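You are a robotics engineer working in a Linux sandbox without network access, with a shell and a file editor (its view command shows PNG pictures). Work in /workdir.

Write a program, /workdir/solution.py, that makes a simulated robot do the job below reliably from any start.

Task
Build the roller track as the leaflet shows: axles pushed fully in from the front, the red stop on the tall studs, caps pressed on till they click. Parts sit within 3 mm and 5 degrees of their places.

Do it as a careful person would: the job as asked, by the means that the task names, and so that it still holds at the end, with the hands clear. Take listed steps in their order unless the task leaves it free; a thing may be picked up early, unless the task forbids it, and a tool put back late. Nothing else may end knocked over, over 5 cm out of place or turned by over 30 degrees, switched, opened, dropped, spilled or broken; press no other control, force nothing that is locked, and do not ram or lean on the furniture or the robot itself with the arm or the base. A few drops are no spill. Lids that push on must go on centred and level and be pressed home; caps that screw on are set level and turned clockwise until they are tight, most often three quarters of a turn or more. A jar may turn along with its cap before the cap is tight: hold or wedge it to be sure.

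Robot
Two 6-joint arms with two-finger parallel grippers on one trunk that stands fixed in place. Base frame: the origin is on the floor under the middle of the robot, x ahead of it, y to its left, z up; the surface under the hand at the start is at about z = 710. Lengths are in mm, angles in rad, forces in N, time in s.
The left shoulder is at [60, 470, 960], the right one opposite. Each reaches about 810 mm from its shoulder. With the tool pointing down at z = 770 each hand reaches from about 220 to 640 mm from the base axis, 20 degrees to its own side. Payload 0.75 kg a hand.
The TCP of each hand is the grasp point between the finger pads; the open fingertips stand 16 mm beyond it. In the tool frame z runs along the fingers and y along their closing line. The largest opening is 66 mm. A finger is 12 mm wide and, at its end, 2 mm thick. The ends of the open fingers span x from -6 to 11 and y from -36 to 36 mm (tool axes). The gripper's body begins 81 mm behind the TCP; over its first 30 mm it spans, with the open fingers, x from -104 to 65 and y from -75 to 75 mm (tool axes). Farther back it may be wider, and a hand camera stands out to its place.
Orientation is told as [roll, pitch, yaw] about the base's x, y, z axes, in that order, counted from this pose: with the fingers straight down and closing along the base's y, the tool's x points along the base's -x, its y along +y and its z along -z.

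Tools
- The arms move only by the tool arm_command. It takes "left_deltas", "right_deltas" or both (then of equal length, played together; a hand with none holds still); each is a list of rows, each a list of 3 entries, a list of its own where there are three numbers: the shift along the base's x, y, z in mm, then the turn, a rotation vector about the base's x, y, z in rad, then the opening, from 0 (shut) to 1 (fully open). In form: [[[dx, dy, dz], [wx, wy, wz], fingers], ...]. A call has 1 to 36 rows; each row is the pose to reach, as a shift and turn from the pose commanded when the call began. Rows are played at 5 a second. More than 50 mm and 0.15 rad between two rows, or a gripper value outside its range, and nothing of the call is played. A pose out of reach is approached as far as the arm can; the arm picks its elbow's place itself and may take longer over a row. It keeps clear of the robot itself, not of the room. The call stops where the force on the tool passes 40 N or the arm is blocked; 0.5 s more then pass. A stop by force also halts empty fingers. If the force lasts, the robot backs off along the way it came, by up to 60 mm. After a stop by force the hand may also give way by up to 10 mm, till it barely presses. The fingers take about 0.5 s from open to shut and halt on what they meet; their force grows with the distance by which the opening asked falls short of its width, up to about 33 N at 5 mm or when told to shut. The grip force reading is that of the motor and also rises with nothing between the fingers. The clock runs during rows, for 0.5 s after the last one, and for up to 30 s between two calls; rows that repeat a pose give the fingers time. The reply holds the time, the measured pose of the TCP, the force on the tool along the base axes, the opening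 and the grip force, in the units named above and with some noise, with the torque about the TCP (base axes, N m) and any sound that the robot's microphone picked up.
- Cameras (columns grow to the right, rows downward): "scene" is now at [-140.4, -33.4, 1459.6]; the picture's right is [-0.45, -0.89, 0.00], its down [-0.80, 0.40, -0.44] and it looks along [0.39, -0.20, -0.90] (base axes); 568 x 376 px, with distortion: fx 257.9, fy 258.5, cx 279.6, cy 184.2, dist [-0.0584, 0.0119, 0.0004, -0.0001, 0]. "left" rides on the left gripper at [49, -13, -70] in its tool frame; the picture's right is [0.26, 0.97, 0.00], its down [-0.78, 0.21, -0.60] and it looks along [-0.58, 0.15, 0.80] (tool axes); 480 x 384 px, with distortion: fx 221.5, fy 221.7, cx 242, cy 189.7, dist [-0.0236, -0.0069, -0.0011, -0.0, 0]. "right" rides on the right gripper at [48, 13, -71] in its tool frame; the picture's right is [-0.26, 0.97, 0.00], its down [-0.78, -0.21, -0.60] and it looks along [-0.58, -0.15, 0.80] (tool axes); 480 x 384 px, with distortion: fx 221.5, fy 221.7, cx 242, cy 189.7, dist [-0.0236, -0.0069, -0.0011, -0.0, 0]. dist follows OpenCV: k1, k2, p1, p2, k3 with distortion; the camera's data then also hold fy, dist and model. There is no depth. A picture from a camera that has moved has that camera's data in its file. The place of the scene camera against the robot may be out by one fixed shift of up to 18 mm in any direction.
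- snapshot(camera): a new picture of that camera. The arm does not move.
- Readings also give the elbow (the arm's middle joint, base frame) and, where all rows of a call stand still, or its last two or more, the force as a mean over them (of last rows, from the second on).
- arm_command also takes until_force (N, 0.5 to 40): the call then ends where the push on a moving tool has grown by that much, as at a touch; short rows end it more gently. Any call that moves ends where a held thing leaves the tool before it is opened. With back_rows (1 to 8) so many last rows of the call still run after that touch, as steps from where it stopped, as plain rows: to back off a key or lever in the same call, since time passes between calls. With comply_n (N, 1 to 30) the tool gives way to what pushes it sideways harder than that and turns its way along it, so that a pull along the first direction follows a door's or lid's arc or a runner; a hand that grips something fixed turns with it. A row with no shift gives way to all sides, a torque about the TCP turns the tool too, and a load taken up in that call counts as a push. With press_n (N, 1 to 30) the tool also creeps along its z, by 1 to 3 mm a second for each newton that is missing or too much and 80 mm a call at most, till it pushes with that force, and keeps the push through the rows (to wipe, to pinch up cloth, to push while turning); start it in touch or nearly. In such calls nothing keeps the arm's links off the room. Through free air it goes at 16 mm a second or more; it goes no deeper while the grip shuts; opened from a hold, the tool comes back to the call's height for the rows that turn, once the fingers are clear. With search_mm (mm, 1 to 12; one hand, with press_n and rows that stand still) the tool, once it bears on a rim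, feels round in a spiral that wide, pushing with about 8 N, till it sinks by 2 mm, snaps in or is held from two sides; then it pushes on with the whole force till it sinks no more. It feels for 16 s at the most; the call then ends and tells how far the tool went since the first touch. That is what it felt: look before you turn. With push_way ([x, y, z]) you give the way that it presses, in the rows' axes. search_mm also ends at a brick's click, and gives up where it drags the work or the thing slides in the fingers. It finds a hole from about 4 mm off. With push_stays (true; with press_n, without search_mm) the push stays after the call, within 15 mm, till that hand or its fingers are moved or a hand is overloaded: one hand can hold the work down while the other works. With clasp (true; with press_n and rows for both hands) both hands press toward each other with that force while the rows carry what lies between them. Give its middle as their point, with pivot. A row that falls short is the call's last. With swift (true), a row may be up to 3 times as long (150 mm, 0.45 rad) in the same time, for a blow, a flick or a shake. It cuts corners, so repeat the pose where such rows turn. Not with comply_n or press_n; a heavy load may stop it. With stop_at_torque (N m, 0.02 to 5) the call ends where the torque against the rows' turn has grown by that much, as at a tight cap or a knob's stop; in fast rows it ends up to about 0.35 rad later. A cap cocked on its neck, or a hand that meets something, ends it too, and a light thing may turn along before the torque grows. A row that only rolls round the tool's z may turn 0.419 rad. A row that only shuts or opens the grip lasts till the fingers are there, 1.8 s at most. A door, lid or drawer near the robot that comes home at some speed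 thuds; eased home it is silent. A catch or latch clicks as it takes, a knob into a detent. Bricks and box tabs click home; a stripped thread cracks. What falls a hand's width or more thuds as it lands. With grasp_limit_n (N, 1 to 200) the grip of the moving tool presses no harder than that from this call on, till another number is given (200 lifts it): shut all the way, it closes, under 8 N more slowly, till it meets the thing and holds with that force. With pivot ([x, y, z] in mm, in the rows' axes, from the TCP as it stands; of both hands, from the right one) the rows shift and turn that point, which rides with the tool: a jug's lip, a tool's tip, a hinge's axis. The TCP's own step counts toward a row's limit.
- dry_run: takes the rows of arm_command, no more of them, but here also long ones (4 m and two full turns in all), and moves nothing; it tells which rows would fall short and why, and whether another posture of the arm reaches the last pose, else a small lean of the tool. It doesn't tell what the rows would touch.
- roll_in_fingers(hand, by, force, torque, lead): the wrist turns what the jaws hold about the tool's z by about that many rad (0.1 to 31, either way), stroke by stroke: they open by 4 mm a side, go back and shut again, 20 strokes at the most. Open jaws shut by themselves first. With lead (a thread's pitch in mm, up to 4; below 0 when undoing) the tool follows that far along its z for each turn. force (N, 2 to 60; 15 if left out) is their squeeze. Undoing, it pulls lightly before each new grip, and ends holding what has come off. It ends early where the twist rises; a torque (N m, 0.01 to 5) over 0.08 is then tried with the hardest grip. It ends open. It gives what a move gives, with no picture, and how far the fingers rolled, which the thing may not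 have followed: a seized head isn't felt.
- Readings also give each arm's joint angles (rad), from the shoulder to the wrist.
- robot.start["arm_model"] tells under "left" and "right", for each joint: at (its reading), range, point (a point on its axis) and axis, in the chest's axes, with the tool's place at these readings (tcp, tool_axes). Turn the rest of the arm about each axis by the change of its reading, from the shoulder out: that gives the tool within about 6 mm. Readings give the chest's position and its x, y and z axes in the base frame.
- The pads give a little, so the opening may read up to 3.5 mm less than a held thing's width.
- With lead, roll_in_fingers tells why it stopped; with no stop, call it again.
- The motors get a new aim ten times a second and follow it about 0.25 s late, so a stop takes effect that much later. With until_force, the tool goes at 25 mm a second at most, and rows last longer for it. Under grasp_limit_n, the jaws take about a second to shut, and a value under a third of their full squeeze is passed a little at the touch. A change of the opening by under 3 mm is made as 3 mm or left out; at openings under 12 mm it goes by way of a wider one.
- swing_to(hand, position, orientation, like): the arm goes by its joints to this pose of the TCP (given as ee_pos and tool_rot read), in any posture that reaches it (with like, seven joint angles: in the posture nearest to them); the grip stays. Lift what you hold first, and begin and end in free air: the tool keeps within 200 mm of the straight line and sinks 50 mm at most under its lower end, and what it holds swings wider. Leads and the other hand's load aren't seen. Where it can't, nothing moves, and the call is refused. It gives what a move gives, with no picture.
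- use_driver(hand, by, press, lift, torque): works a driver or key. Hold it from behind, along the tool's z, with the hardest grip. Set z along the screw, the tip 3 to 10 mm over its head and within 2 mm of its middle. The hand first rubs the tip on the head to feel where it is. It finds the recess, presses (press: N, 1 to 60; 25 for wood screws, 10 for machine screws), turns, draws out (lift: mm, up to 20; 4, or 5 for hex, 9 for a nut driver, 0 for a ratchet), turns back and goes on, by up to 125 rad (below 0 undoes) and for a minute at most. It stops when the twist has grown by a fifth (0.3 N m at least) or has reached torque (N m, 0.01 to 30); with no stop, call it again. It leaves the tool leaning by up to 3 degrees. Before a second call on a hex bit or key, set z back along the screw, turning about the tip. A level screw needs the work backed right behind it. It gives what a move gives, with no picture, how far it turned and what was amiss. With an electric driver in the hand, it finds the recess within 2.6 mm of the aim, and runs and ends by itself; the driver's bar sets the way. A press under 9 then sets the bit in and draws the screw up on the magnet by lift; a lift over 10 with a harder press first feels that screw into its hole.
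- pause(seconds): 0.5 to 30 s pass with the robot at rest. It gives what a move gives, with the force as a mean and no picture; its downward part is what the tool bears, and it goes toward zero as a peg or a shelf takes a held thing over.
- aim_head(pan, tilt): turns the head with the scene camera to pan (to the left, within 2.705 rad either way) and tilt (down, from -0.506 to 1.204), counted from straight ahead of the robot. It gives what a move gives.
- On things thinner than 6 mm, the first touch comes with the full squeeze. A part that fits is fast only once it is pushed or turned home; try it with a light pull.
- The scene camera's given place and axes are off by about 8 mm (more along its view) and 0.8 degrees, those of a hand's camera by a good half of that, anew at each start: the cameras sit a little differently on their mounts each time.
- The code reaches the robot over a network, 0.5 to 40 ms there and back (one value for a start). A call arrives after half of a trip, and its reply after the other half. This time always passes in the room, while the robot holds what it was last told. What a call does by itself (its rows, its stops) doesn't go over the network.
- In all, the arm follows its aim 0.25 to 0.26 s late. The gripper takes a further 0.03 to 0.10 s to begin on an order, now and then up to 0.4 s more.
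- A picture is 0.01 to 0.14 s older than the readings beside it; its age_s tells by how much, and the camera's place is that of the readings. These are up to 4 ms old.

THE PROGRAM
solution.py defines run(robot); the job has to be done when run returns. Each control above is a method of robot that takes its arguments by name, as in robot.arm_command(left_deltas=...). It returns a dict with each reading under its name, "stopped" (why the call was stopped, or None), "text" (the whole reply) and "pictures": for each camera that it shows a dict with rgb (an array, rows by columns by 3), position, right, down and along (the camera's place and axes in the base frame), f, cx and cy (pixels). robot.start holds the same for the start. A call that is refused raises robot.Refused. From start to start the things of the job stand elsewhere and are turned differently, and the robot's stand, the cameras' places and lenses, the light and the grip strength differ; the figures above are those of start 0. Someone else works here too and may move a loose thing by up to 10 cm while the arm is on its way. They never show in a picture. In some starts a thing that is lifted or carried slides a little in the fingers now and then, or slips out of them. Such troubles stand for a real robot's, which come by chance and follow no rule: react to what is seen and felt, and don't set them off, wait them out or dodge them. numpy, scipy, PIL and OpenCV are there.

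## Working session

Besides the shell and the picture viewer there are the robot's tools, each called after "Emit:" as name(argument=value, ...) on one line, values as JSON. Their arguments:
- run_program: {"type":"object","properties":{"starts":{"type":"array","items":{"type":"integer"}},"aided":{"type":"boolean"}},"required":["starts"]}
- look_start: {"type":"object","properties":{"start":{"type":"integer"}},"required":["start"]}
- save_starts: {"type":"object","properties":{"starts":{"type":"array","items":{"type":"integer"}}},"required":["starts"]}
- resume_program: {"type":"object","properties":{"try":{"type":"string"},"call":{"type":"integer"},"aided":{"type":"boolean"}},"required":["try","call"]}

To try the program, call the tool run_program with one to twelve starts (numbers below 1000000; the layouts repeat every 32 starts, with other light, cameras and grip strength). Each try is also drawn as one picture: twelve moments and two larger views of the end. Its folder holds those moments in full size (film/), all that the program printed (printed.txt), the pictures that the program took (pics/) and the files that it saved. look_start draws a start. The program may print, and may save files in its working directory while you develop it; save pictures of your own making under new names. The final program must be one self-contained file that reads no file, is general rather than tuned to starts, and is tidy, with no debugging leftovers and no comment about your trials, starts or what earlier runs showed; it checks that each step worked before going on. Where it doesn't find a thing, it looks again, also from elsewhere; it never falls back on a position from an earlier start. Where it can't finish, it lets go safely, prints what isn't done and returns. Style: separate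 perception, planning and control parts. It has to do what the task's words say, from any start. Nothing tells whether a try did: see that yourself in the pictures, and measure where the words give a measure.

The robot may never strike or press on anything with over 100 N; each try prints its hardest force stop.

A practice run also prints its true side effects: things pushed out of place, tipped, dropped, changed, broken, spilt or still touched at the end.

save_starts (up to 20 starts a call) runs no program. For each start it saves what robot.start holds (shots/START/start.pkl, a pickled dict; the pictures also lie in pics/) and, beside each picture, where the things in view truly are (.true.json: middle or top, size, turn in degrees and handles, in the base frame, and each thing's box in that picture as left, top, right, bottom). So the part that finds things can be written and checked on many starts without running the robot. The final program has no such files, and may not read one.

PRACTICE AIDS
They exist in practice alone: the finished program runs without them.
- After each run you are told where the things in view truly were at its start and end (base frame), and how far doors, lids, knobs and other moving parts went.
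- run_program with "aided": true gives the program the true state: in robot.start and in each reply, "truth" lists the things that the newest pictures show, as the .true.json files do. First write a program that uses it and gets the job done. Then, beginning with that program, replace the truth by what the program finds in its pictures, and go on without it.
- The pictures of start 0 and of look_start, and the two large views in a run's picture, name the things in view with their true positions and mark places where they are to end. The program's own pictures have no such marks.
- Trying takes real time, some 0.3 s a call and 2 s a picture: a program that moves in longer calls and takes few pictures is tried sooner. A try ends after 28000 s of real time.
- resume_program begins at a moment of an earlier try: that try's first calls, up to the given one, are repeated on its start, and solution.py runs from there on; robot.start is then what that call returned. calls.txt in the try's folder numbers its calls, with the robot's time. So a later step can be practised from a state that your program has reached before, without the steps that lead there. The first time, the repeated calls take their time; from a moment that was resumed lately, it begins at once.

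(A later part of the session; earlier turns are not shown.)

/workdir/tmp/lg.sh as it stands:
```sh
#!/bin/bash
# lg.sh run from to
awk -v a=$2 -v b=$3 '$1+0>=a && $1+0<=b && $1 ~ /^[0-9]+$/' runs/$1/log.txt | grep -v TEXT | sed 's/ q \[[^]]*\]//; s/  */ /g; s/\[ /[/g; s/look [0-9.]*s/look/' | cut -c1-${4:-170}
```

Emit:
run_program(starts=[35,73,78,85,96,99,115,141])

```text
start 35: the program ran to its end; ended at 2270 s after 1668 calls; force stops 0; side effects: none; picture: runs/030_start35/film.png
truly, at the start (base frame, mm): blue side rail middle [358.0, -205.0, 743.0], turned -90.0 degrees; blue side rail middle [406.0, -205.0, 743.0], turned -90.0 degrees; orange roller middle [389.0, 111.0, 737.0], turned -90.0 degrees; headed axle middle [404.0, -420.0, 734.0], turned -90.0 degrees; orange roller middle [389.0, 53.0, 737.0], turned -90.0 degrees; headed axle middle [404.0, -470.0, 734.0], turned -90.0 degrees; orange roller middle [388.0, -5.0, 737.0], turned -90.0 degrees; headed axle middle [404.0, -520.0, 734.0], turned -90.0 degrees; orange roller middle [501.0, 111.0, 737.0], turned -90.0 degrees; headed axle middle [556.0, -420.0, 734.0], turned -90.0 degrees; orange roller middle [501.0, 53.0, 737.0], turned -90.0 degrees; headed axle middle [556.0, -470.0, 734.0], turned -90.0 degrees; orange roller middle [500.0, -5.0, 737.0], turned -90.0 degrees; headed axle middle [556.0, -520.0, 734.0], turned -90.0 degrees; red end stop middle [621.0, -205.0, 733.0], turned -90.0 degrees; yellow stud cap middle [599.0, 115.0, 730.0], turned -90.0 degrees
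truly, at the end (base frame, mm): blue side rail middle [568.0, -205.0, 755.0], turned -90.0 degrees; blue side rail middle [472.0, -205.0, 755.0], turned -90.0 degrees; orange roller middle [520.0, -226.0, 763.0], turned -90.0 degrees; headed axle middle [515.0, -142.0, 764.0], turned -90.0 degrees; orange roller middle [520.0, -268.0, 763.0], turned -90.0 degrees; headed axle middle [515.0, -310.0, 764.0], turned -90.0 degrees; orange roller middle [520.0, -310.0, 763.0], turned -90.0 degrees; headed axle middle [515.0, -268.0, 764.0], turned -90.0 degrees; orange roller middle [520.0, -184.0, 763.0], turned -90.0 degrees; headed axle middle [515.0, -100.0, 764.0], turned -90.0 degrees; orange roller middle [520.0, -142.0, 763.0], turned -90.0 degrees; headed axle middle [515.0, -184.0, 764.0], turned -90.0 degrees; orange roller middle [521.0, -100.0, 763.0], turned -90.0 degrees; headed axle middle [515.0, -226.0, 764.0], turned -90.0 degrees; red end stop middle [519.0, -348.0, 787.0], turned -180.0 degrees; yellow stud cap middle [471.0, -348.0, 807.0], turned -136.0 degrees

start 73: the program ran to its end; ended at 1503 s after 1177 calls; force stops 0; side effects: none; picture: runs/030_start73/film.png
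truly, at the start (base frame, mm): blue side rail middle [359.0, -155.0, 743.0], turned -90.0 degrees; blue side rail middle [407.0, -155.0, 743.0], turned -90.0 degrees; orange roller middle [389.0, 161.0, 737.0], turned -90.0 degrees; headed axle middle [404.0, -369.0, 734.0], turned -90.0 degrees; orange roller middle [389.0, 103.0, 737.0], turned -90.0 degrees; headed axle middle [404.0, -419.0, 734.0], turned -90.0 degrees; orange roller middle [389.0, 45.0, 737.0], turned -90.0 degrees; headed axle middle [404.0, -469.0, 734.0], turned -90.0 degrees; orange roller middle [501.0, 161.0, 737.0], turned -90.0 degrees; headed axle middle [556.0, -369.0, 734.0], turned -90.0 degrees; orange roller middle [501.0, 103.0, 737.0], turned -90.0 degrees; headed axle middle [556.0, -419.0, 734.0], turned -90.0 degrees; orange roller middle [501.0, 45.0, 737.0], turned -90.0 degrees; headed axle middle [556.0, -469.0, 734.0], turned -90.0 degrees; red end stop middle [622.0, -155.0, 733.0], turned -90.0 degrees; yellow stud cap middle [599.0, 165.0, 730.0], turned -90.0 degrees
truly, at the end (base frame, mm): blue side rail middle [469.0, -155.0, 755.0], turned -89.0 degrees; blue side rail middle [565.0, -154.0, 755.0], turned -89.0 degrees; orange roller middle [518.0, -175.0, 763.0], turned -89.0 degrees; headed axle middle [512.0, -49.0, 764.0], turned -89.0 degrees; orange roller middle [519.0, -217.0, 763.0], turned -89.0 degrees; headed axle middle [513.0, -134.0, 764.0], turned -90.0 degrees; orange roller middle [519.0, -259.0, 763.0], turned -90.0 degrees; headed axle middle [514.0, -259.0, 764.0], turned -90.0 degrees; orange roller middle [518.0, -133.0, 763.0], turned -89.0 degrees; headed axle middle [512.0, -92.0, 764.0], turned -89.0 degrees; orange roller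 middle [518.0, -91.0, 763.0], turned -89.0 degrees; headed axle middle [513.0, -175.0, 764.0], turned -89.0 degrees; orange roller middle [517.0, -49.0, 763.0], turned -89.0 degrees; headed axle middle [514.0, -217.0, 764.0], turned -89.0 degrees; red end stop middle [519.0, -298.0, 787.0], turned -179.0 degrees; yellow stud cap middle [566.0, -297.0, 807.0], turned -154.0 degrees

start 78: the program ran to its end; ended at 869 s after 591 calls; force stops 0; side effects: none; picture: runs/030_start78/film.png
truly, at the start (base frame, mm): blue side rail middle [259.0, -205.0, 743.0], turned -90.0 degrees; blue side rail middle [318.0, -229.0, 743.0], turned 94.0 degrees; orange roller middle [289.0, 111.0, 737.0], turned -90.0 degrees; headed axle middle [304.0, -419.0, 734.0], turned -90.0 degrees; orange roller middle [289.0, 53.0, 737.0], turned -90.0 degrees; headed axle middle [304.0, -469.0, 734.0], turned -90.0 degrees; orange roller middle [289.0, -5.0, 737.0], turned -90.0 degrees; headed axle middle [304.0, -519.0, 734.0], turned -90.0 degrees; orange roller middle [401.0, 111.0, 737.0], turned -90.0 degrees; headed axle middle [456.0, -419.0, 734.0], turned -90.0 degrees; orange roller middle [401.0, 53.0, 737.0], turned -90.0 degrees; headed axle middle [456.0, -469.0, 734.0], turned -90.0 degrees; orange roller middle [401.0, -5.0, 737.0], turned -90.0 degrees; headed axle middle [456.0, -519.0, 734.0], turned -90.0 degrees; red end stop middle [522.0, -205.0, 733.0], turned -90.0 degrees; yellow stud cap middle [499.0, 115.0, 730.0], turned -90.0 degrees
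truly, at the end (base frame, mm): blue side rail middle [370.0, -205.0, 755.0], turned -90.0 degrees; blue side rail middle [466.0, -205.0, 755.0], turned 90.0 degrees; orange roller middle [419.0, -184.0, 762.0], turned -90.0 degrees; headed axle middle [304.0, -420.0, 734.0], turned -90.0 degrees; orange roller middle [419.0, -269.0, 763.0], turned -90.0 degrees; headed axle middle [304.0, -470.0, 734.0], turned -90.0 degrees; orange roller middle [418.0, -310.0, 763.0], turned -90.0 degrees; headed axle middle [304.0, -520.0, 734.0], turned -90.0 degrees; orange roller middle [419.0, -99.0, 762.0], turned -90.0 degrees; headed axle middle [413.0, -310.0, 764.0], turned -90.0 degrees; orange roller middle [419.0, -141.0, 763.0], turned -90.0 degrees; headed axle middle [456.0, -470.0, 734.0], turned -90.0 degrees; orange roller middle [419.0, -227.0, 763.0], turned -90.0 degrees; headed axle middle [285.0, -145.0, 728.0], turned -180.0 degrees; red end stop middle [522.0, -205.0, 733.0], turned -90.0 degrees; yellow stud cap middle [499.0, 115.0, 730.0], turned -90.0 degrees
FAILED 10 no clear way was found

start 85: the program ran to its end; ended at 1744 s after 1288 calls; force stops 0; side effects: none; picture: runs/030_start85/film.png
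truly, at the start (base frame, mm): blue side rail middle [358.0, -155.0, 743.0], turned -90.0 degrees; blue side rail middle [320.0, 58.0, 743.0], turned -92.0 degrees; orange roller middle [389.0, 161.0, 737.0], turned -90.0 degrees; headed axle middle [404.0, -370.0, 734.0], turned -90.0 degrees; orange roller middle [389.0, 103.0, 737.0], turned -90.0 degrees; headed axle middle [404.0, -420.0, 734.0], turned -90.0 degrees; orange roller middle [389.0, 45.0, 737.0], turned -90.0 degrees; headed axle middle [404.0, -470.0, 734.0], turned -90.0 degrees; orange roller middle [501.0, 161.0, 737.0], turned -90.0 degrees; headed axle middle [556.0, -370.0, 734.0], turned -90.0 degrees; orange roller middle [501.0, 103.0, 737.0], turned -90.0 degrees; headed axle middle [556.0, -420.0, 734.0], turned -90.0 degrees; orange roller middle [501.0, 45.0, 737.0], turned -90.0 degrees; headed axle middle [556.0, -470.0, 734.0], turned -90.0 degrees; red end stop middle [621.0, -155.0, 733.0], turned -90.0 degrees; yellow stud cap middle [599.0, 165.0, 730.0], turned -90.0 degrees
truly, at the end (base frame, mm): blue side rail middle [567.0, -156.0, 755.0], turned -90.0 degrees; blue side rail middle [471.0, -154.0, 755.0], turned -90.0 degrees; orange roller middle [520.0, -218.0, 763.0], turned -91.0 degrees; headed axle middle [515.0, -50.0, 764.0], turned -91.0 degrees; orange roller middle [520.0, -134.0, 763.0], turned -91.0 degrees; headed axle middle [515.0, -176.0, 764.0], turned -91.0 degrees; orange roller middle [520.0, -260.0, 763.0], turned -91.0 degrees; headed axle middle [514.0, -260.0, 764.0], turned -91.0 degrees; orange roller middle [520.0, -176.0, 763.0], turned -91.0 degrees; headed axle middle [515.0, -92.0, 764.0], turned -91.0 degrees; orange roller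 middle [520.0, -92.0, 763.0], turned -91.0 degrees; headed axle middle [515.0, -134.0, 764.0], turned -91.0 degrees; orange roller middle [520.0, -50.0, 763.0], turned -91.0 degrees; headed axle middle [515.0, -218.0, 764.0], turned -91.0 degrees; red end stop middle [518.0, -299.0, 787.0], turned 180.0 degrees; yellow stud cap middle [567.0, -298.0, 807.0], turned 164.0 degrees

start 96: the program ran to its end; ended at 1539 s after 1250 calls; force stops 0; side effects: none; picture: runs/030_start96/film.png
truly, at the start (base frame, mm): blue side rail middle [308.0, -255.0, 743.0], turned -90.0 degrees; blue side rail middle [356.0, -255.0, 743.0], turned -90.0 degrees; orange roller middle [339.0, 61.0, 737.0], turned -90.0 degrees; headed axle middle [354.0, -470.0, 734.0], turned -90.0 degrees; orange roller middle [339.0, 3.0, 737.0], turned -90.0 degrees; headed axle middle [354.0, -520.0, 734.0], turned -90.0 degrees; orange roller middle [338.0, -55.0, 737.0], turned -90.0 degrees; headed axle middle [354.0, -570.0, 734.0], turned -90.0 degrees; orange roller middle [451.0, 61.0, 737.0], turned -90.0 degrees; headed axle middle [506.0, -470.0, 734.0], turned -90.0 degrees; orange roller middle [451.0, 3.0, 737.0], turned -90.0 degrees; headed axle middle [506.0, -520.0, 734.0], turned -90.0 degrees; orange roller middle [450.0, -55.0, 737.0], turned -90.0 degrees; headed axle middle [506.0, -570.0, 734.0], turned -90.0 degrees; red end stop middle [571.0, -255.0, 733.0], turned -90.0 degrees; yellow stud cap middle [549.0, 65.0, 730.0], turned -90.0 degrees
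truly, at the end (base frame, mm): blue side rail middle [421.0, -255.0, 755.0], turned -90.0 degrees; blue side rail middle [517.0, -255.0, 755.0], turned -90.0 degrees; orange roller middle [470.0, -276.0, 763.0], turned -90.0 degrees; headed axle middle [465.0, -150.0, 764.0], turned -90.0 degrees; orange roller middle [470.0, -318.0, 763.0], turned -90.0 degrees; headed axle middle [465.0, -192.0, 764.0], turned -90.0 degrees; orange roller middle [470.0, -360.0, 763.0], turned -90.0 degrees; headed axle middle [465.0, -234.0, 764.0], turned -90.0 degrees; orange roller middle [470.0, -150.0, 763.0], turned -90.0 degrees; headed axle middle [464.0, -360.0, 764.0], turned -90.0 degrees; orange roller middle [470.0, -192.0, 763.0], turned -90.0 degrees; headed axle middle [464.0, -318.0, 764.0], turned -90.0 degrees; orange roller middle [470.0, -234.0, 763.0], turned -90.0 degrees; headed axle middle [465.0, -276.0, 764.0], turned -90.0 degrees; red end stop middle [469.0, -398.0, 787.0], turned 180.0 degrees; yellow stud cap middle [517.0, -112.0, 785.0], turned -121.0 degrees

start 99: the program ran to its end; ended at 294 s after 142 calls; force stops 1, the hardest at 40 N; side effects: none; picture: runs/030_start99/film.png
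truly, at the start (base frame, mm): blue side rail middle [358.0, -205.0, 743.0], turned -90.0 degrees; blue side rail middle [406.0, -205.0, 743.0], turned -90.0 degrees; orange roller middle [389.0, 111.0, 737.0], turned -90.0 degrees; headed axle middle [404.0, -420.0, 734.0], turned -90.0 degrees; orange roller middle [389.0, 53.0, 737.0], turned -90.0 degrees; headed axle middle [404.0, -470.0, 734.0], turned -90.0 degrees; orange roller middle [388.0, -5.0, 737.0], turned -90.0 degrees; headed axle middle [404.0, -520.0, 734.0], turned -90.0 degrees; orange roller middle [501.0, 111.0, 737.0], turned -90.0 degrees; headed axle middle [556.0, -420.0, 734.0], turned -90.0 degrees; orange roller middle [501.0, 53.0, 737.0], turned -90.0 degrees; headed axle middle [556.0, -470.0, 734.0], turned -90.0 degrees; orange roller middle [500.0, -5.0, 737.0], turned -90.0 degrees; headed axle middle [556.0, -520.0, 734.0], turned -90.0 degrees; red end stop middle [621.0, -205.0, 733.0], turned -90.0 degrees; yellow stud cap middle [599.0, 115.0, 730.0], turned -90.0 degrees
truly, at the end (base frame, mm): blue side rail middle [331.0, -205.0, 729.0], turned -90.0 degrees; blue side rail middle [385.0, -205.0, 729.0], turned -90.0 degrees; orange roller middle [389.0, 111.0, 737.0], turned -90.0 degrees; headed axle middle [404.0, -420.0, 734.0], turned -90.0 degrees; orange roller middle [389.0, 53.0, 737.0], turned -90.0 degrees; headed axle middle [404.0, -470.0, 734.0], turned -90.0 degrees; orange roller middle [389.0, -5.0, 737.0], turned -90.0 degrees; headed axle middle [404.0, -520.0, 734.0], turned -90.0 degrees; orange roller middle [501.0, 111.0, 737.0], turned -90.0 degrees; headed axle middle [556.0, -420.0, 734.0], turned -90.0 degrees; orange roller middle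 [501.0, 53.0, 737.0], turned -90.0 degrees; headed axle middle [556.0, -470.0, 734.0], turned -90.0 degrees; orange roller middle [501.0, -5.0, 737.0], turned -90.0 degrees; headed axle middle [556.0, -520.0, 734.0], turned -90.0 degrees; red end stop middle [622.0, -205.0, 733.0], turned -90.0 degrees; yellow stud cap middle [599.0, 115.0, 730.0], turned -90.0 degrees
FAILED 2 the fingers missed the rail

start 115: the program ran to its end; ended at 1654 s after 1323 calls; force stops 0; side effects: none; picture: runs/030_start115/film.png
truly, at the start (base frame, mm): blue side rail middle [358.0, -105.0, 743.0], turned -90.0 degrees; blue side rail middle [317.0, -22.0, 743.0], turned 91.0 degrees; orange roller middle [389.0, 211.0, 737.0], turned -90.0 degrees; headed axle middle [404.0, -320.0, 734.0], turned -90.0 degrees; orange roller middle [389.0, 153.0, 737.0], turned -90.0 degrees; headed axle middle [404.0, -370.0, 734.0], turned -90.0 degrees; orange roller middle [389.0, 95.0, 737.0], turned -90.0 degrees; headed axle middle [404.0, -420.0, 734.0], turned -90.0 degrees; orange roller middle [501.0, 211.0, 737.0], turned -90.0 degrees; headed axle middle [556.0, -320.0, 734.0], turned -90.0 degrees; orange roller middle [501.0, 153.0, 737.0], turned -90.0 degrees; headed axle middle [556.0, -370.0, 734.0], turned -90.0 degrees; orange roller middle [501.0, 95.0, 737.0], turned -90.0 degrees; headed axle middle [556.0, -420.0, 734.0], turned -90.0 degrees; red end stop middle [621.0, -105.0, 733.0], turned -90.0 degrees; yellow stud cap middle [581.0, 230.0, 730.0], turned 175.0 degrees
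truly, at the end (base frame, mm): blue side rail middle [471.0, -105.0, 755.0], turned -90.0 degrees; blue side rail middle [567.0, -105.0, 755.0], turned 90.0 degrees; orange roller middle [520.0, -168.0, 763.0], turned -90.0 degrees; headed axle middle [515.0, 0.0, 764.0], turned -90.0 degrees; orange roller middle [520.0, -42.0, 763.0], turned -90.0 degrees; headed axle middle [515.0, -83.0, 764.0], turned -90.0 degrees; orange roller middle [520.0, -210.0, 763.0], turned -90.0 degrees; headed axle middle [515.0, -42.0, 764.0], turned -91.0 degrees; orange roller middle [520.0, -83.0, 763.0], turned -90.0 degrees; headed axle middle [515.0, -126.0, 764.0], turned -90.0 degrees; orange roller middle [520.0, -126.0, 763.0], turned -90.0 degrees; headed axle middle [515.0, -168.0, 764.0], turned -90.0 degrees; orange roller middle [520.0, 0.0, 763.0], turned -90.0 degrees; headed axle middle [514.0, -210.0, 764.0], turned -90.0 degrees; red end stop middle [384.0, -45.0, 732.0], turned -90.0 degrees; yellow stud cap middle [581.0, 230.0, 730.0], turned 175.0 degrees
FAILED 16 the stop would not go in

start 141: the program ran to its end; ended at 1753 s after 1245 calls; force stops 0; side effects: none; picture: runs/030_start141/film.png
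truly, at the start (base frame, mm): blue side rail middle [358.0, -205.0, 743.0], turned -90.0 degrees; blue side rail middle [406.0, -205.0, 743.0], turned -90.0 degrees; orange roller middle [389.0, 111.0, 737.0], turned -90.0 degrees; headed axle middle [404.0, -420.0, 734.0], turned -90.0 degrees; orange roller middle [389.0, 53.0, 737.0], turned -90.0 degrees; headed axle middle [404.0, -470.0, 734.0], turned -90.0 degrees; orange roller middle [388.0, -5.0, 737.0], turned -90.0 degrees; headed axle middle [404.0, -520.0, 734.0], turned -90.0 degrees; orange roller middle [501.0, 111.0, 737.0], turned -90.0 degrees; headed axle middle [556.0, -420.0, 734.0], turned -90.0 degrees; orange roller middle [501.0, 53.0, 737.0], turned -90.0 degrees; headed axle middle [556.0, -470.0, 734.0], turned -90.0 degrees; orange roller middle [500.0, -5.0, 737.0], turned -90.0 degrees; headed axle middle [556.0, -520.0, 734.0], turned -90.0 degrees; red end stop middle [621.0, -205.0, 733.0], turned -90.0 degrees; yellow stud cap middle [599.0, 115.0, 730.0], turned -90.0 degrees
truly, at the end (base frame, mm): blue side rail middle [564.0, -206.0, 755.0], turned -88.0 degrees; blue side rail middle [468.0, -209.0, 755.0], turned -88.0 degrees; orange roller middle [515.0, -187.0, 763.0], turned -88.0 degrees; headed axle middle [514.0, -271.0, 764.0], turned -88.0 degrees; orange roller middle [519.0, -271.0, 763.0], turned -88.0 degrees; orange roller middle [520.0, -313.0, 763.0], turned -88.0 degrees; headed axle middle [512.0, -229.0, 764.0], turned -88.0 degrees; orange roller middle [515.0, -145.0, 763.0], turned -88.0 degrees; headed axle middle [510.0, -187.0, 764.0], turned -88.0 degrees; orange roller middle [512.0, -103.0, 762.0], turned -88.0 degrees; headed axle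 middle [510.0, -145.0, 764.0], turned -88.0 degrees; orange roller middle [517.0, -229.0, 763.0], turned -88.0 degrees; headed axle middle [426.0, -141.0, 761.0], turned -92.0 degrees; red end stop middle [623.0, -205.0, 733.0], turned -90.0 degrees; yellow stud cap middle [601.0, 115.0, 730.0], turned -90.0 degrees; yellow stud cap middle [600.0, 67.0, 730.0], turned -90.0 degrees
truly, parts that move: packing carton front flap turns from -90 (shut) to 60 (open) degrees: 6 at the start, 6 to 6 on the way, 6 at the end
FAILED 14 the fingers missed the axle
```

```bash
cd /workdir; for s in 35 73 78 85 96 99 115 141; do echo "== $s: blocks $(grep -ac BLOCKED runs/030_start$s/log.txt)"; grep -a "TROUBLE\|STOPPED\|heard: [^s]\|forward\|Trace" runs/030_start$s/log.txt | cut -c1-130 | head -14; done
```

```text
== 35: blocks 26
  24   48.3 === step 1 bring_forward []
  24   48.3 forward [ 80.  176.5   8.3] 16.6 right [-84.  -60.    8.5]
  36   61.1 TROUBLE 0 no clear way was found
  55   82.4 == checkpoint bring_forward; resume call 55 cpu 23
 539  727.7 TROUBLE 0 the axle would not go in
 578  785.1 TROUBLE 1 the axle would not go in
 705  949.9 TROUBLE 0 the axle would not go in
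 743 1005.6 TROUBLE 1 the axle would not go in
 950 1300.5 TROUBLE 0 the axle would not go in
 993 1363.3 TROUBLE 1 the axle would not go in
1031 1418.7 TROUBLE 2 the axle would not go in
1071 1465.1 TROUBLE 3 the axle would not go in
1265 1717.4 TROUBLE 0 the axle would not go in
1529 2071.4 TROUBLE 0 the cap has moved
== 73: blocks 2
  20   38.4 === step 1 bring_forward []
  21   39.5 == checkpoint bring_forward; resume call 21 cpu 15
== 78: blocks 3
  20   43.1 === step 1 bring_forward []
  21   44.2 == checkpoint bring_forward; resume call 21 cpu 15
 371  477.7 TROUBLE 0 no clear way was found
 380  499.2 TROUBLE 1 no clear way was found
 389  523.7 TROUBLE 2 no clear way was found
 398  545.7 TROUBLE 3 no clear way was found
 407  568.2 TROUBLE 4 no clear way was found
 451  617.0 TROUBLE 5 the axle would not go in
 529  726.5 STOPPED arm_command stopped in row 3 (right hand): the held thing left the tool; the commanded pose is now the measure
 529  726.5 TROUBLE 6 the axle slipped out of the fingers
 574  838.2 TROUBLE 7 no clear way was found
== 85: blocks 5
  20   39.9 === step 1 bring_forward []
  21   41.0 == checkpoint bring_forward; resume call 21 cpu 15
 377  499.8 TROUBLE 0 no clear way was found
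 381  505.8 TROUBLE 1 a place is out of reach
 515  672.4 TROUBLE 0 the axle would not go in
 553  725.6 TROUBLE 1 the axle would not go in
1068 1418.2 TROUBLE 0 the cap is no longer where it was
1072 1427.2 TROUBLE 1 the cap has moved
== 96: blocks 12
  22   43.8 === step 1 bring_forward []
  23   44.9 == checkpoint bring_forward; resume call 23 cpu 16
 438  517.9 TROUBLE 0 the axle would not go in
 476  572.6 TROUBLE 1 the axle would not go in
 906 1121.5 TROUBLE 0 the axle would not go in
== 99: blocks 0
  24   47.5 === step 1 bring_forward []
  24   47.5 forward [ 79.9 176.6   8.4] 13.3 right [-84.  -60.    8.5]
  52   97.9 == checkpoint bring_forward; resume call 52 cpu 34
  55  110.0 TROUBLE 0 the rail is no longer where it was
  71  142.2 STOPPED arm_command stopped in row 1 (right hand): the force on the tool passed its limit at 40 N (the readings are fr
  71  142.2 TROUBLE 1 the right arm was stopped: stopped in row 1 (right hand): the force on the tool passed its limit at 40 N (th
  76  153.4 TROUBLE 2 the rail has moved
  86  170.0 TROUBLE 3 the fingers missed the rail
 100  200.8 TROUBLE 4 the fingers missed the rail
 113  224.4 TROUBLE 5 the fingers missed the rail
 126  258.4 TROUBLE 6 the fingers missed the rail
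 138  285.7 TROUBLE 7 the fingers missed the rail
== 115: blocks 30
  20   42.5 === step 1 bring_forward []
  21   43.6 == checkpoint bring_forward; resume call 21 cpu 15
  92  114.0 TROUBLE 0 the rail would not go in
 953 1195.0 STOPPED arm_command stopped in row 5 (right hand): the held thing left the tool; the commanded pose is now the measure
 953 1195.0 TROUBLE 0 the stop slipped out of the fingers
1021 1301.0 TROUBLE 1 the stop would not go in
1072 1354.8 TROUBLE 2 the stop would not go in
1119 1402.9 TROUBLE 3 the stop would not go in
1136 1429.5 TROUBLE 4 the stop needs another grip
1201 1507.6 TROUBLE 5 the stop would not go in
1252 1558.9 TROUBLE 6 the stop would not go in
1303 1609.2 TROUBLE 7 the stop would not go in
== 141: blocks 16
  20   39.9 === step 1 bring_forward []
  20   39.9 forward [ 80.8 176.2   8.6] 10.9 right [-84.    0.    8.5]
  48   78.3 == checkpoint bring_forward; resume call 48 cpu 21
 843 1033.9 TROUBLE 0 the axle did not stay in its place
 856 1058.1 STOPPED arm_command stopped in row 8 (right hand): the held thing left the tool; the commanded pose is now the measure
 856 1058.1 TROUBLE 1 the axle slipped out of the fingers
 935 1190.4 TROUBLE 2 the axle would not go in
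 987 1240.0 TROUBLE 3 the axle would not go in
1080 1364.3 TROUBLE 4 the axle would not go in
1192 1621.9 TROUBLE 5 the axle would not go in
1213 1676.1 TROUBLE 6 the axle has moved
1242 1743.8 TROUBLE 7 the fingers missed the axle
```

View /workdir/runs/030_start99/film.png

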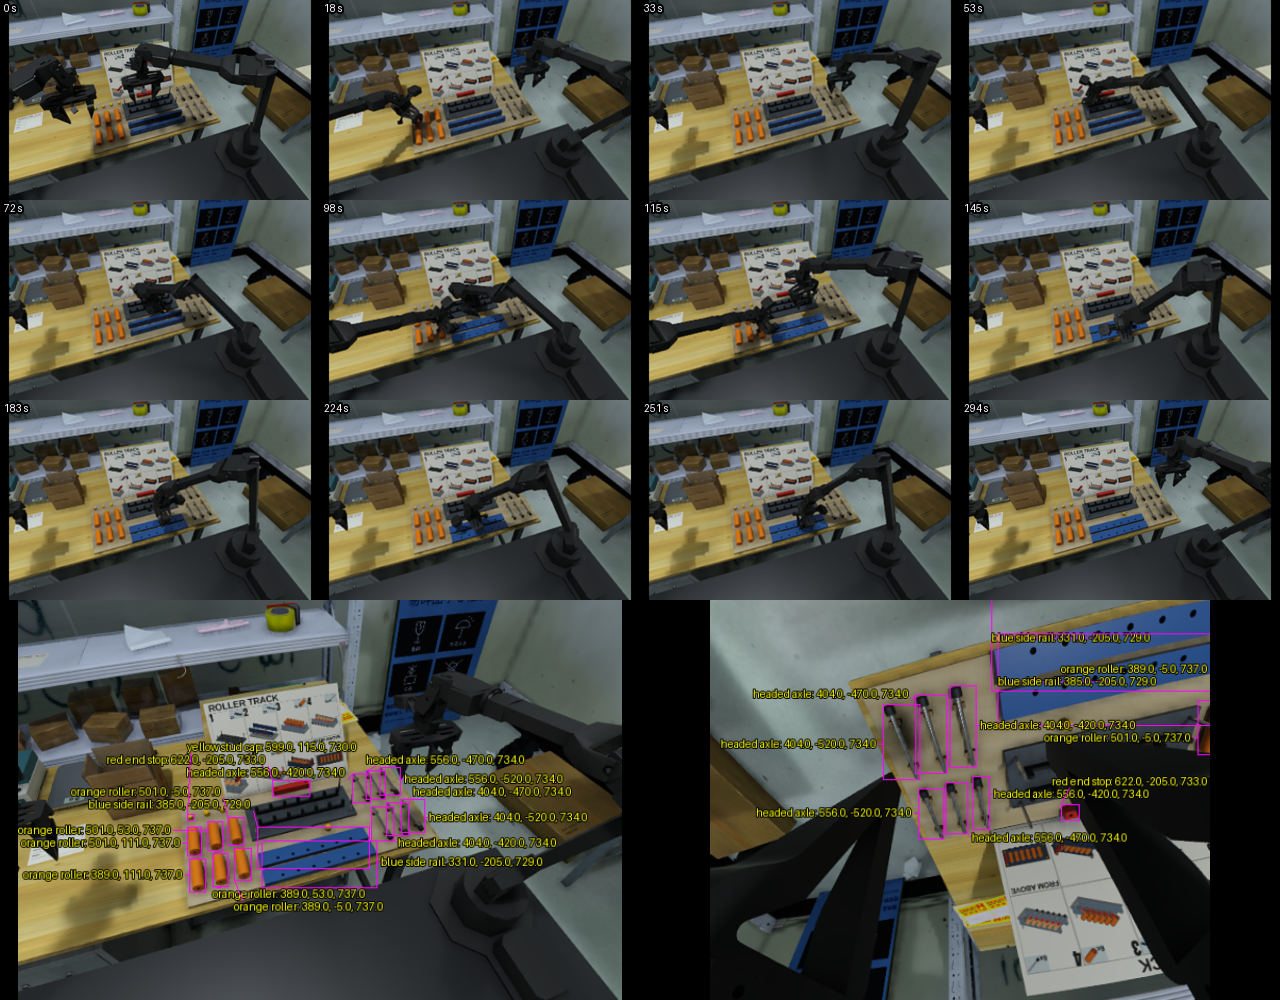

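```bash
cd /workdir; tmp/lg.sh 030_start99 33 52 190; ls runs/030_start99/fit | head -30 | tr '\n' ' '
```

```text
 34 57.9 move r 3 miss [1.9 0.2 4.6 0.2 -0.5 0.2] F [7.6, 5.0, -4.5] w 16.8
 35 57.9 look kit 284/0.86 r [0.3 -0.4 -0.8 0.2 0. 0. ] cap [-0.2 -0. 0.3 0.3 0.2 -0.3] 37/0.89
 35 57.9 approach 56.1
 37 72.2 move r 62 miss [-0.5 -0.2 1. 0.1 0.2 -0.1] F [-6.3, -4.6, 1.8] w 16.8
 38 78.4 move l 23 miss [0.3 1.4 1.1 -0. -0. 0.3] F [-2.6, 5.8, 2.4] w 65.9
 40 78.4 look kit 1069/0.89 l [0.9 0.5 -1.9 0.3 -0.3 0.1] r [-0.2 -0. -0.2 0. 0.1 0.2] cap [-0.2 -0.2 0.4 0.2 -1.8 0.1] 45/0.87
 40 78.4 keys [-1.5 1. 19.2]
 41 79.6 move r 2 miss [0.6 1.1 2.2 0.1 0.1 -0. ] F [7.2, 6.7, -3.7] w 16.8
 43 79.6 look kit 998/0.88 l [-0.1 -0.1 -0.2 -0. 0.1 0.1] r [-0.5 -0.4 0.2 0. -0. -0.1] cap [-0.1 -0. 0.2 0.3 0. -0.1] 47/0.96
 43 79.6 keys [-0.1 0.6 2.3]
 44 80.8 move r 2 miss [-0.4 0.2 0.5 0.3 0. 0.1] F [-4.3, -2.3, 2.6] w 16.8
 46 80.8 look kit 899/0.91 l [-0. -0.1 0.5 -0. -0. 0. ] r [0.5 0.3 0.3 0.1 -0.1 -0.1] cap [-0.2 -0. 0.6 0.2 -1.2 -0.1] 43/0.95
 46 80.8 keys [-0.2 0.1 0.4]
 48 83.1 move r 3 miss [0.3 -1.6 -1.3 0.1 -0.2 0.2] F [-7.6, -7.0, 2.0] w 24.8
 51 84.5 register 0.01 671/0.28 [8.7 1.4 -10.1 -0. -0. -0. ]
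 51 84.5 register 1 747/0.27 [-2.6 0.7 -7.3 -0. -0. 0. ]
 51 84.5 register 0.003 662/0.23 [24.9 -4.6 -25.6 -0. -0. -0. ]
 51 84.5 register 0.03 745/0.27 [-2.5 1. -7.4 -0. -0. 0. ]
 51 84.5 register 0 624/0.22 [24. -6.5 -18.4 -0. -0. -0. ]
 51 84.5 register left False [21.8 15.6 1.7 -1. 1.6 2.4] 6.0s
 51 84.5 register 0.01 398/0.30 [8.4 13. 2.1 -0. -0. 0. ]
 51 84.5 register 1 389/0.39 [-0.4 -4.9 -1.9 0. -0.1 -0. ]
 51 84.5 register 0.003 475/0.31 [8.3 11.8 1.7 0. -0. 0. ]
 51 84.5 register 0.03 400/0.36 [-0.5 -5.3 -1.9 0. -0.1 -0. ]
 51 84.5 register 0 505/0.33 [-7. 0.7 -3.7 -0.1 -0.2 0. ]
 51 84.5 register right False [9.6 8.8 -2.3 3.6 2.8 0.3] 5.7s
 51 84.5 look kit 1107/0.40 l [-0.4 0.2 -0.6 0.1 0.1 -0. ] r [-0.2 -1.8 -0.4 -0. 0.3 -0.2]
 52 97.9 == checkpoint bring_forward; resume call 52 cpu 34
 52 97.9 === step 2 rail [48]
 52 97.9 fetch 6.4 right [-112.4 0.1 20.8] None
0005.jpg 0007.jpg 0009.jpg 0011.jpg 0014.jpg 0016.jpg 0018.jpg 0021.jpg 0023.jpg 0026.jpg 0028.jpg 0030.jpg 0032.jpg 0035.jpg 0040.jpg 0043.jpg 0046.jpg 0051.jpg 0055.jpg 0057.jpg 0060.jpg 0062.jpg 0064.jpg 0066.jpg 0068.jpg 0070.jpg 0076.jpg 0078.jpg 0080.jpg 0082.jpg 
```

```bash
cd /workdir; for f in runs/0[12]*_start*/log.txt runs/030*/log.txt; do grep -aH "left the tool" $f | grep -a STOPPED | cut -c1-85 | sed 's/runs.//; s/.log.txt//; s/STOPPED arm_command//'; done; tmp/lg.sh 030_start115 940 1000 150 | grep -v "register\|keys\|  *look" | head -50
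```

```text
020_start1: 790  839.4  stopped in row 5 (right hand)
020_start11: 525  550.7  stopped in row 5 (right hand
020_start14:  34   55.1  stopped in row 8 (right hand
020_start14:  70  114.5  stopped in row 12 (right han
020_start21:  65   78.4  stopped in row 11 (right han
022_start14: 214  172.5  stopped in row 1 (right hand
024_start38: 863  936.0  stopped in row 4 (right hand
024_start78: 410  459.7  stopped in row 29 (right han
030_start115: 953 1195.0  stopped in row 5 (right han
030_start141: 856 1058.1  stopped in row 8 (right han
030_start78: 529  726.5  stopped in row 3 (right hand
 940 1160.9 == checkpoint axle; resume call 940 cpu 190
 940 1160.9 === step 16 stop []
 940 1160.9 fetch 17.7 right [102.4 -0.5 9.9] [-135. 0. 11.]
 941 1182.0 move r 20 miss [1.7 -0.9 0.1 -0.1 -0.4 0.4] F [-9.0, -3.7, 1.9] w 65.7
 942 1182.0 target stop 112/0.92 [0.3 1.1 0.1]
 943 1183.2 move r 2 miss [5.8 -3.8 7.7 0.1 -1.1 -0.5] F [-6.8, -5.0, 7.8] w 65.0
 944 1183.2 target stop 126/0.99 [0.2 1. 0.2]
 945 1184.7 move r 4 miss [0.9 -0.3 0.9 0.1 -0.1 0.1] F [-10.3, -5.1, 2.5] w 32.0
 946 1184.7 close 121/0.95 [0.6 -0.4 0. ]
 947 1185.8 move r 2 miss [0.4 -0.6 0.2 0.2 -0. 0. ] F [-10.1, -4.7, 4.0] w 32.0
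 948 1185.8 close 124/0.98 [0.7 -0.6 -0. ]
 950 1188.0 move r 3 miss [-0.2 1.8 0.4 0.2 -0.1 0. ] F [10.0, 4.1, -4.9] w 19.5
 951 1188.0 approach 2.5
 952 1192.7 move l 18 miss [0.9 -0.1 -1. 0.1 -0. -0.3] F [5.2, -3.1, 0.5] w 66.0
 953 1195.0 STOPPED arm_command stopped in row 5 (right hand): the held thing left the tool; the commanded pose is now the measured one
 953 1195.0 TROUBLE 0 the stop slipped out of the fingers
 955 1202.1 move r 25 miss [3.9 3.8 15.6 0.9 1.1 0.9] F [6.4, 5.2, -0.8] w 66.0
 957 1202.9 seek stop [112.6 -26. 8.2] 0.73
 957 1202.9 stop [111.9 -27.7 9.8] 39 0.85
 957 1202.9 fetch 22.4 right [111.9 -27.7 9.8] None
 958 1229.2 move r 12 miss [-0.4 0.4 -1. -0.3 -0.1 0.1] F [-7.3, -3.3, 1.7] w 66.0
 959 1229.2 target stop 148/0.79 [-1.2 -2.4 2.2]
 960 1230.5 move r 2 miss [2.7 0.2 5.4 0.3 -0.5 -0.3] F [-8.5, -4.3, 4.4] w 65.7
 961 1230.5 target stop 154/0.81 [-1.2 -2.7 2.1]
 962 1231.8 move r 3 miss [-2. 0.4 -2.4 -0.2 0.4 0. ] F [-10.6, -5.0, 2.5] w 31.7
 963 1231.8 close 162/0.60 [-2. -0.7 -0.3]
 964 1239.2 move r 2 miss [-1.7 0.2 -1.6 -0.4 0.2 0. ] F [-11.6, -4.5, 3.0] w 31.7
 965 1239.2 close 165/0.50 [-1.8 0.4 -2. ]
 967 1247.7 move r 3 miss [-1. 0.5 0.1 0.1 -0. -0. ] F [9.9, 3.8, -4.7] w 21.1
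 968 1247.7 approach 7.2
 969 1253.9 move r 26 miss [-1.4 1.3 -1.5 -0.2 0.3 0.1] F [-4.9, -3.6, 1.1] w 21.1
 972 1256.4 move r 2 miss [-1. 0.7 -2.2 0.1 0.4 0.1] F [1.0, -0.4, 1.7] w 21.1
 975 1257.4 move r 1 miss [-0.7 0.2 -0.8 0.1 0.3 -0.1] F [-4.0, -3.5, 1.5] w 21.1
 978 1265.4 move r 36 miss [0.6 0.3 4.8 0.1 -0.4 0.1] F [-2.2, -0.6, 9.3] w 21.1
 980 1265.4 BLOCKED stop 32.2 0 [2.2 0.6 -9.3]
 981 1266.6 move r 2 miss [-0.8 0.1 -0.9 0.1 0.2 -0.2] F [5.6, 2.5, -2.7] w 21.1
 984 1267.6 move r 1 miss [-1. 0.3 0.6 -0.2 -0.1 0.2] F [0.6, 1.9, 0.9] w 21.1
 987 1275.6 move r 36 miss [1.5 -0.1 5.6 0. -0.7 -0. ] F [-4.0, 0.5, 9.8] w 21.1
 989 1275.6 BLOCKED stop 32.2 1 [4. -0.5 -9.8]
 990 1276.8 move r 2 miss [-0.1 -0.5 -1.4 -0.1 0.4 0. ] F [5.8, 2.6, -3.4] w 21.1
 993 1277.8 move r 1 miss [-0.3 -0.4 -0.9 0.1 0.2 -0.1] F [0.4, 0.0, 0.8] w 21.1
 996 1285.8 move r 36 miss [1.1 0.5 5.3 -0. -0.6 0.1] F [-2.6, -1.3, 8.6] w 21.1
 998 1285.8 BLOCKED stop 32.2 2 [2.6 1.3 -8.6]
 999 1287.1 move r 2 miss [-0.3 0.4 -0.5 0. 0.2 -0. ] F [4.8, 3.8, -3.8] w 21.1
```

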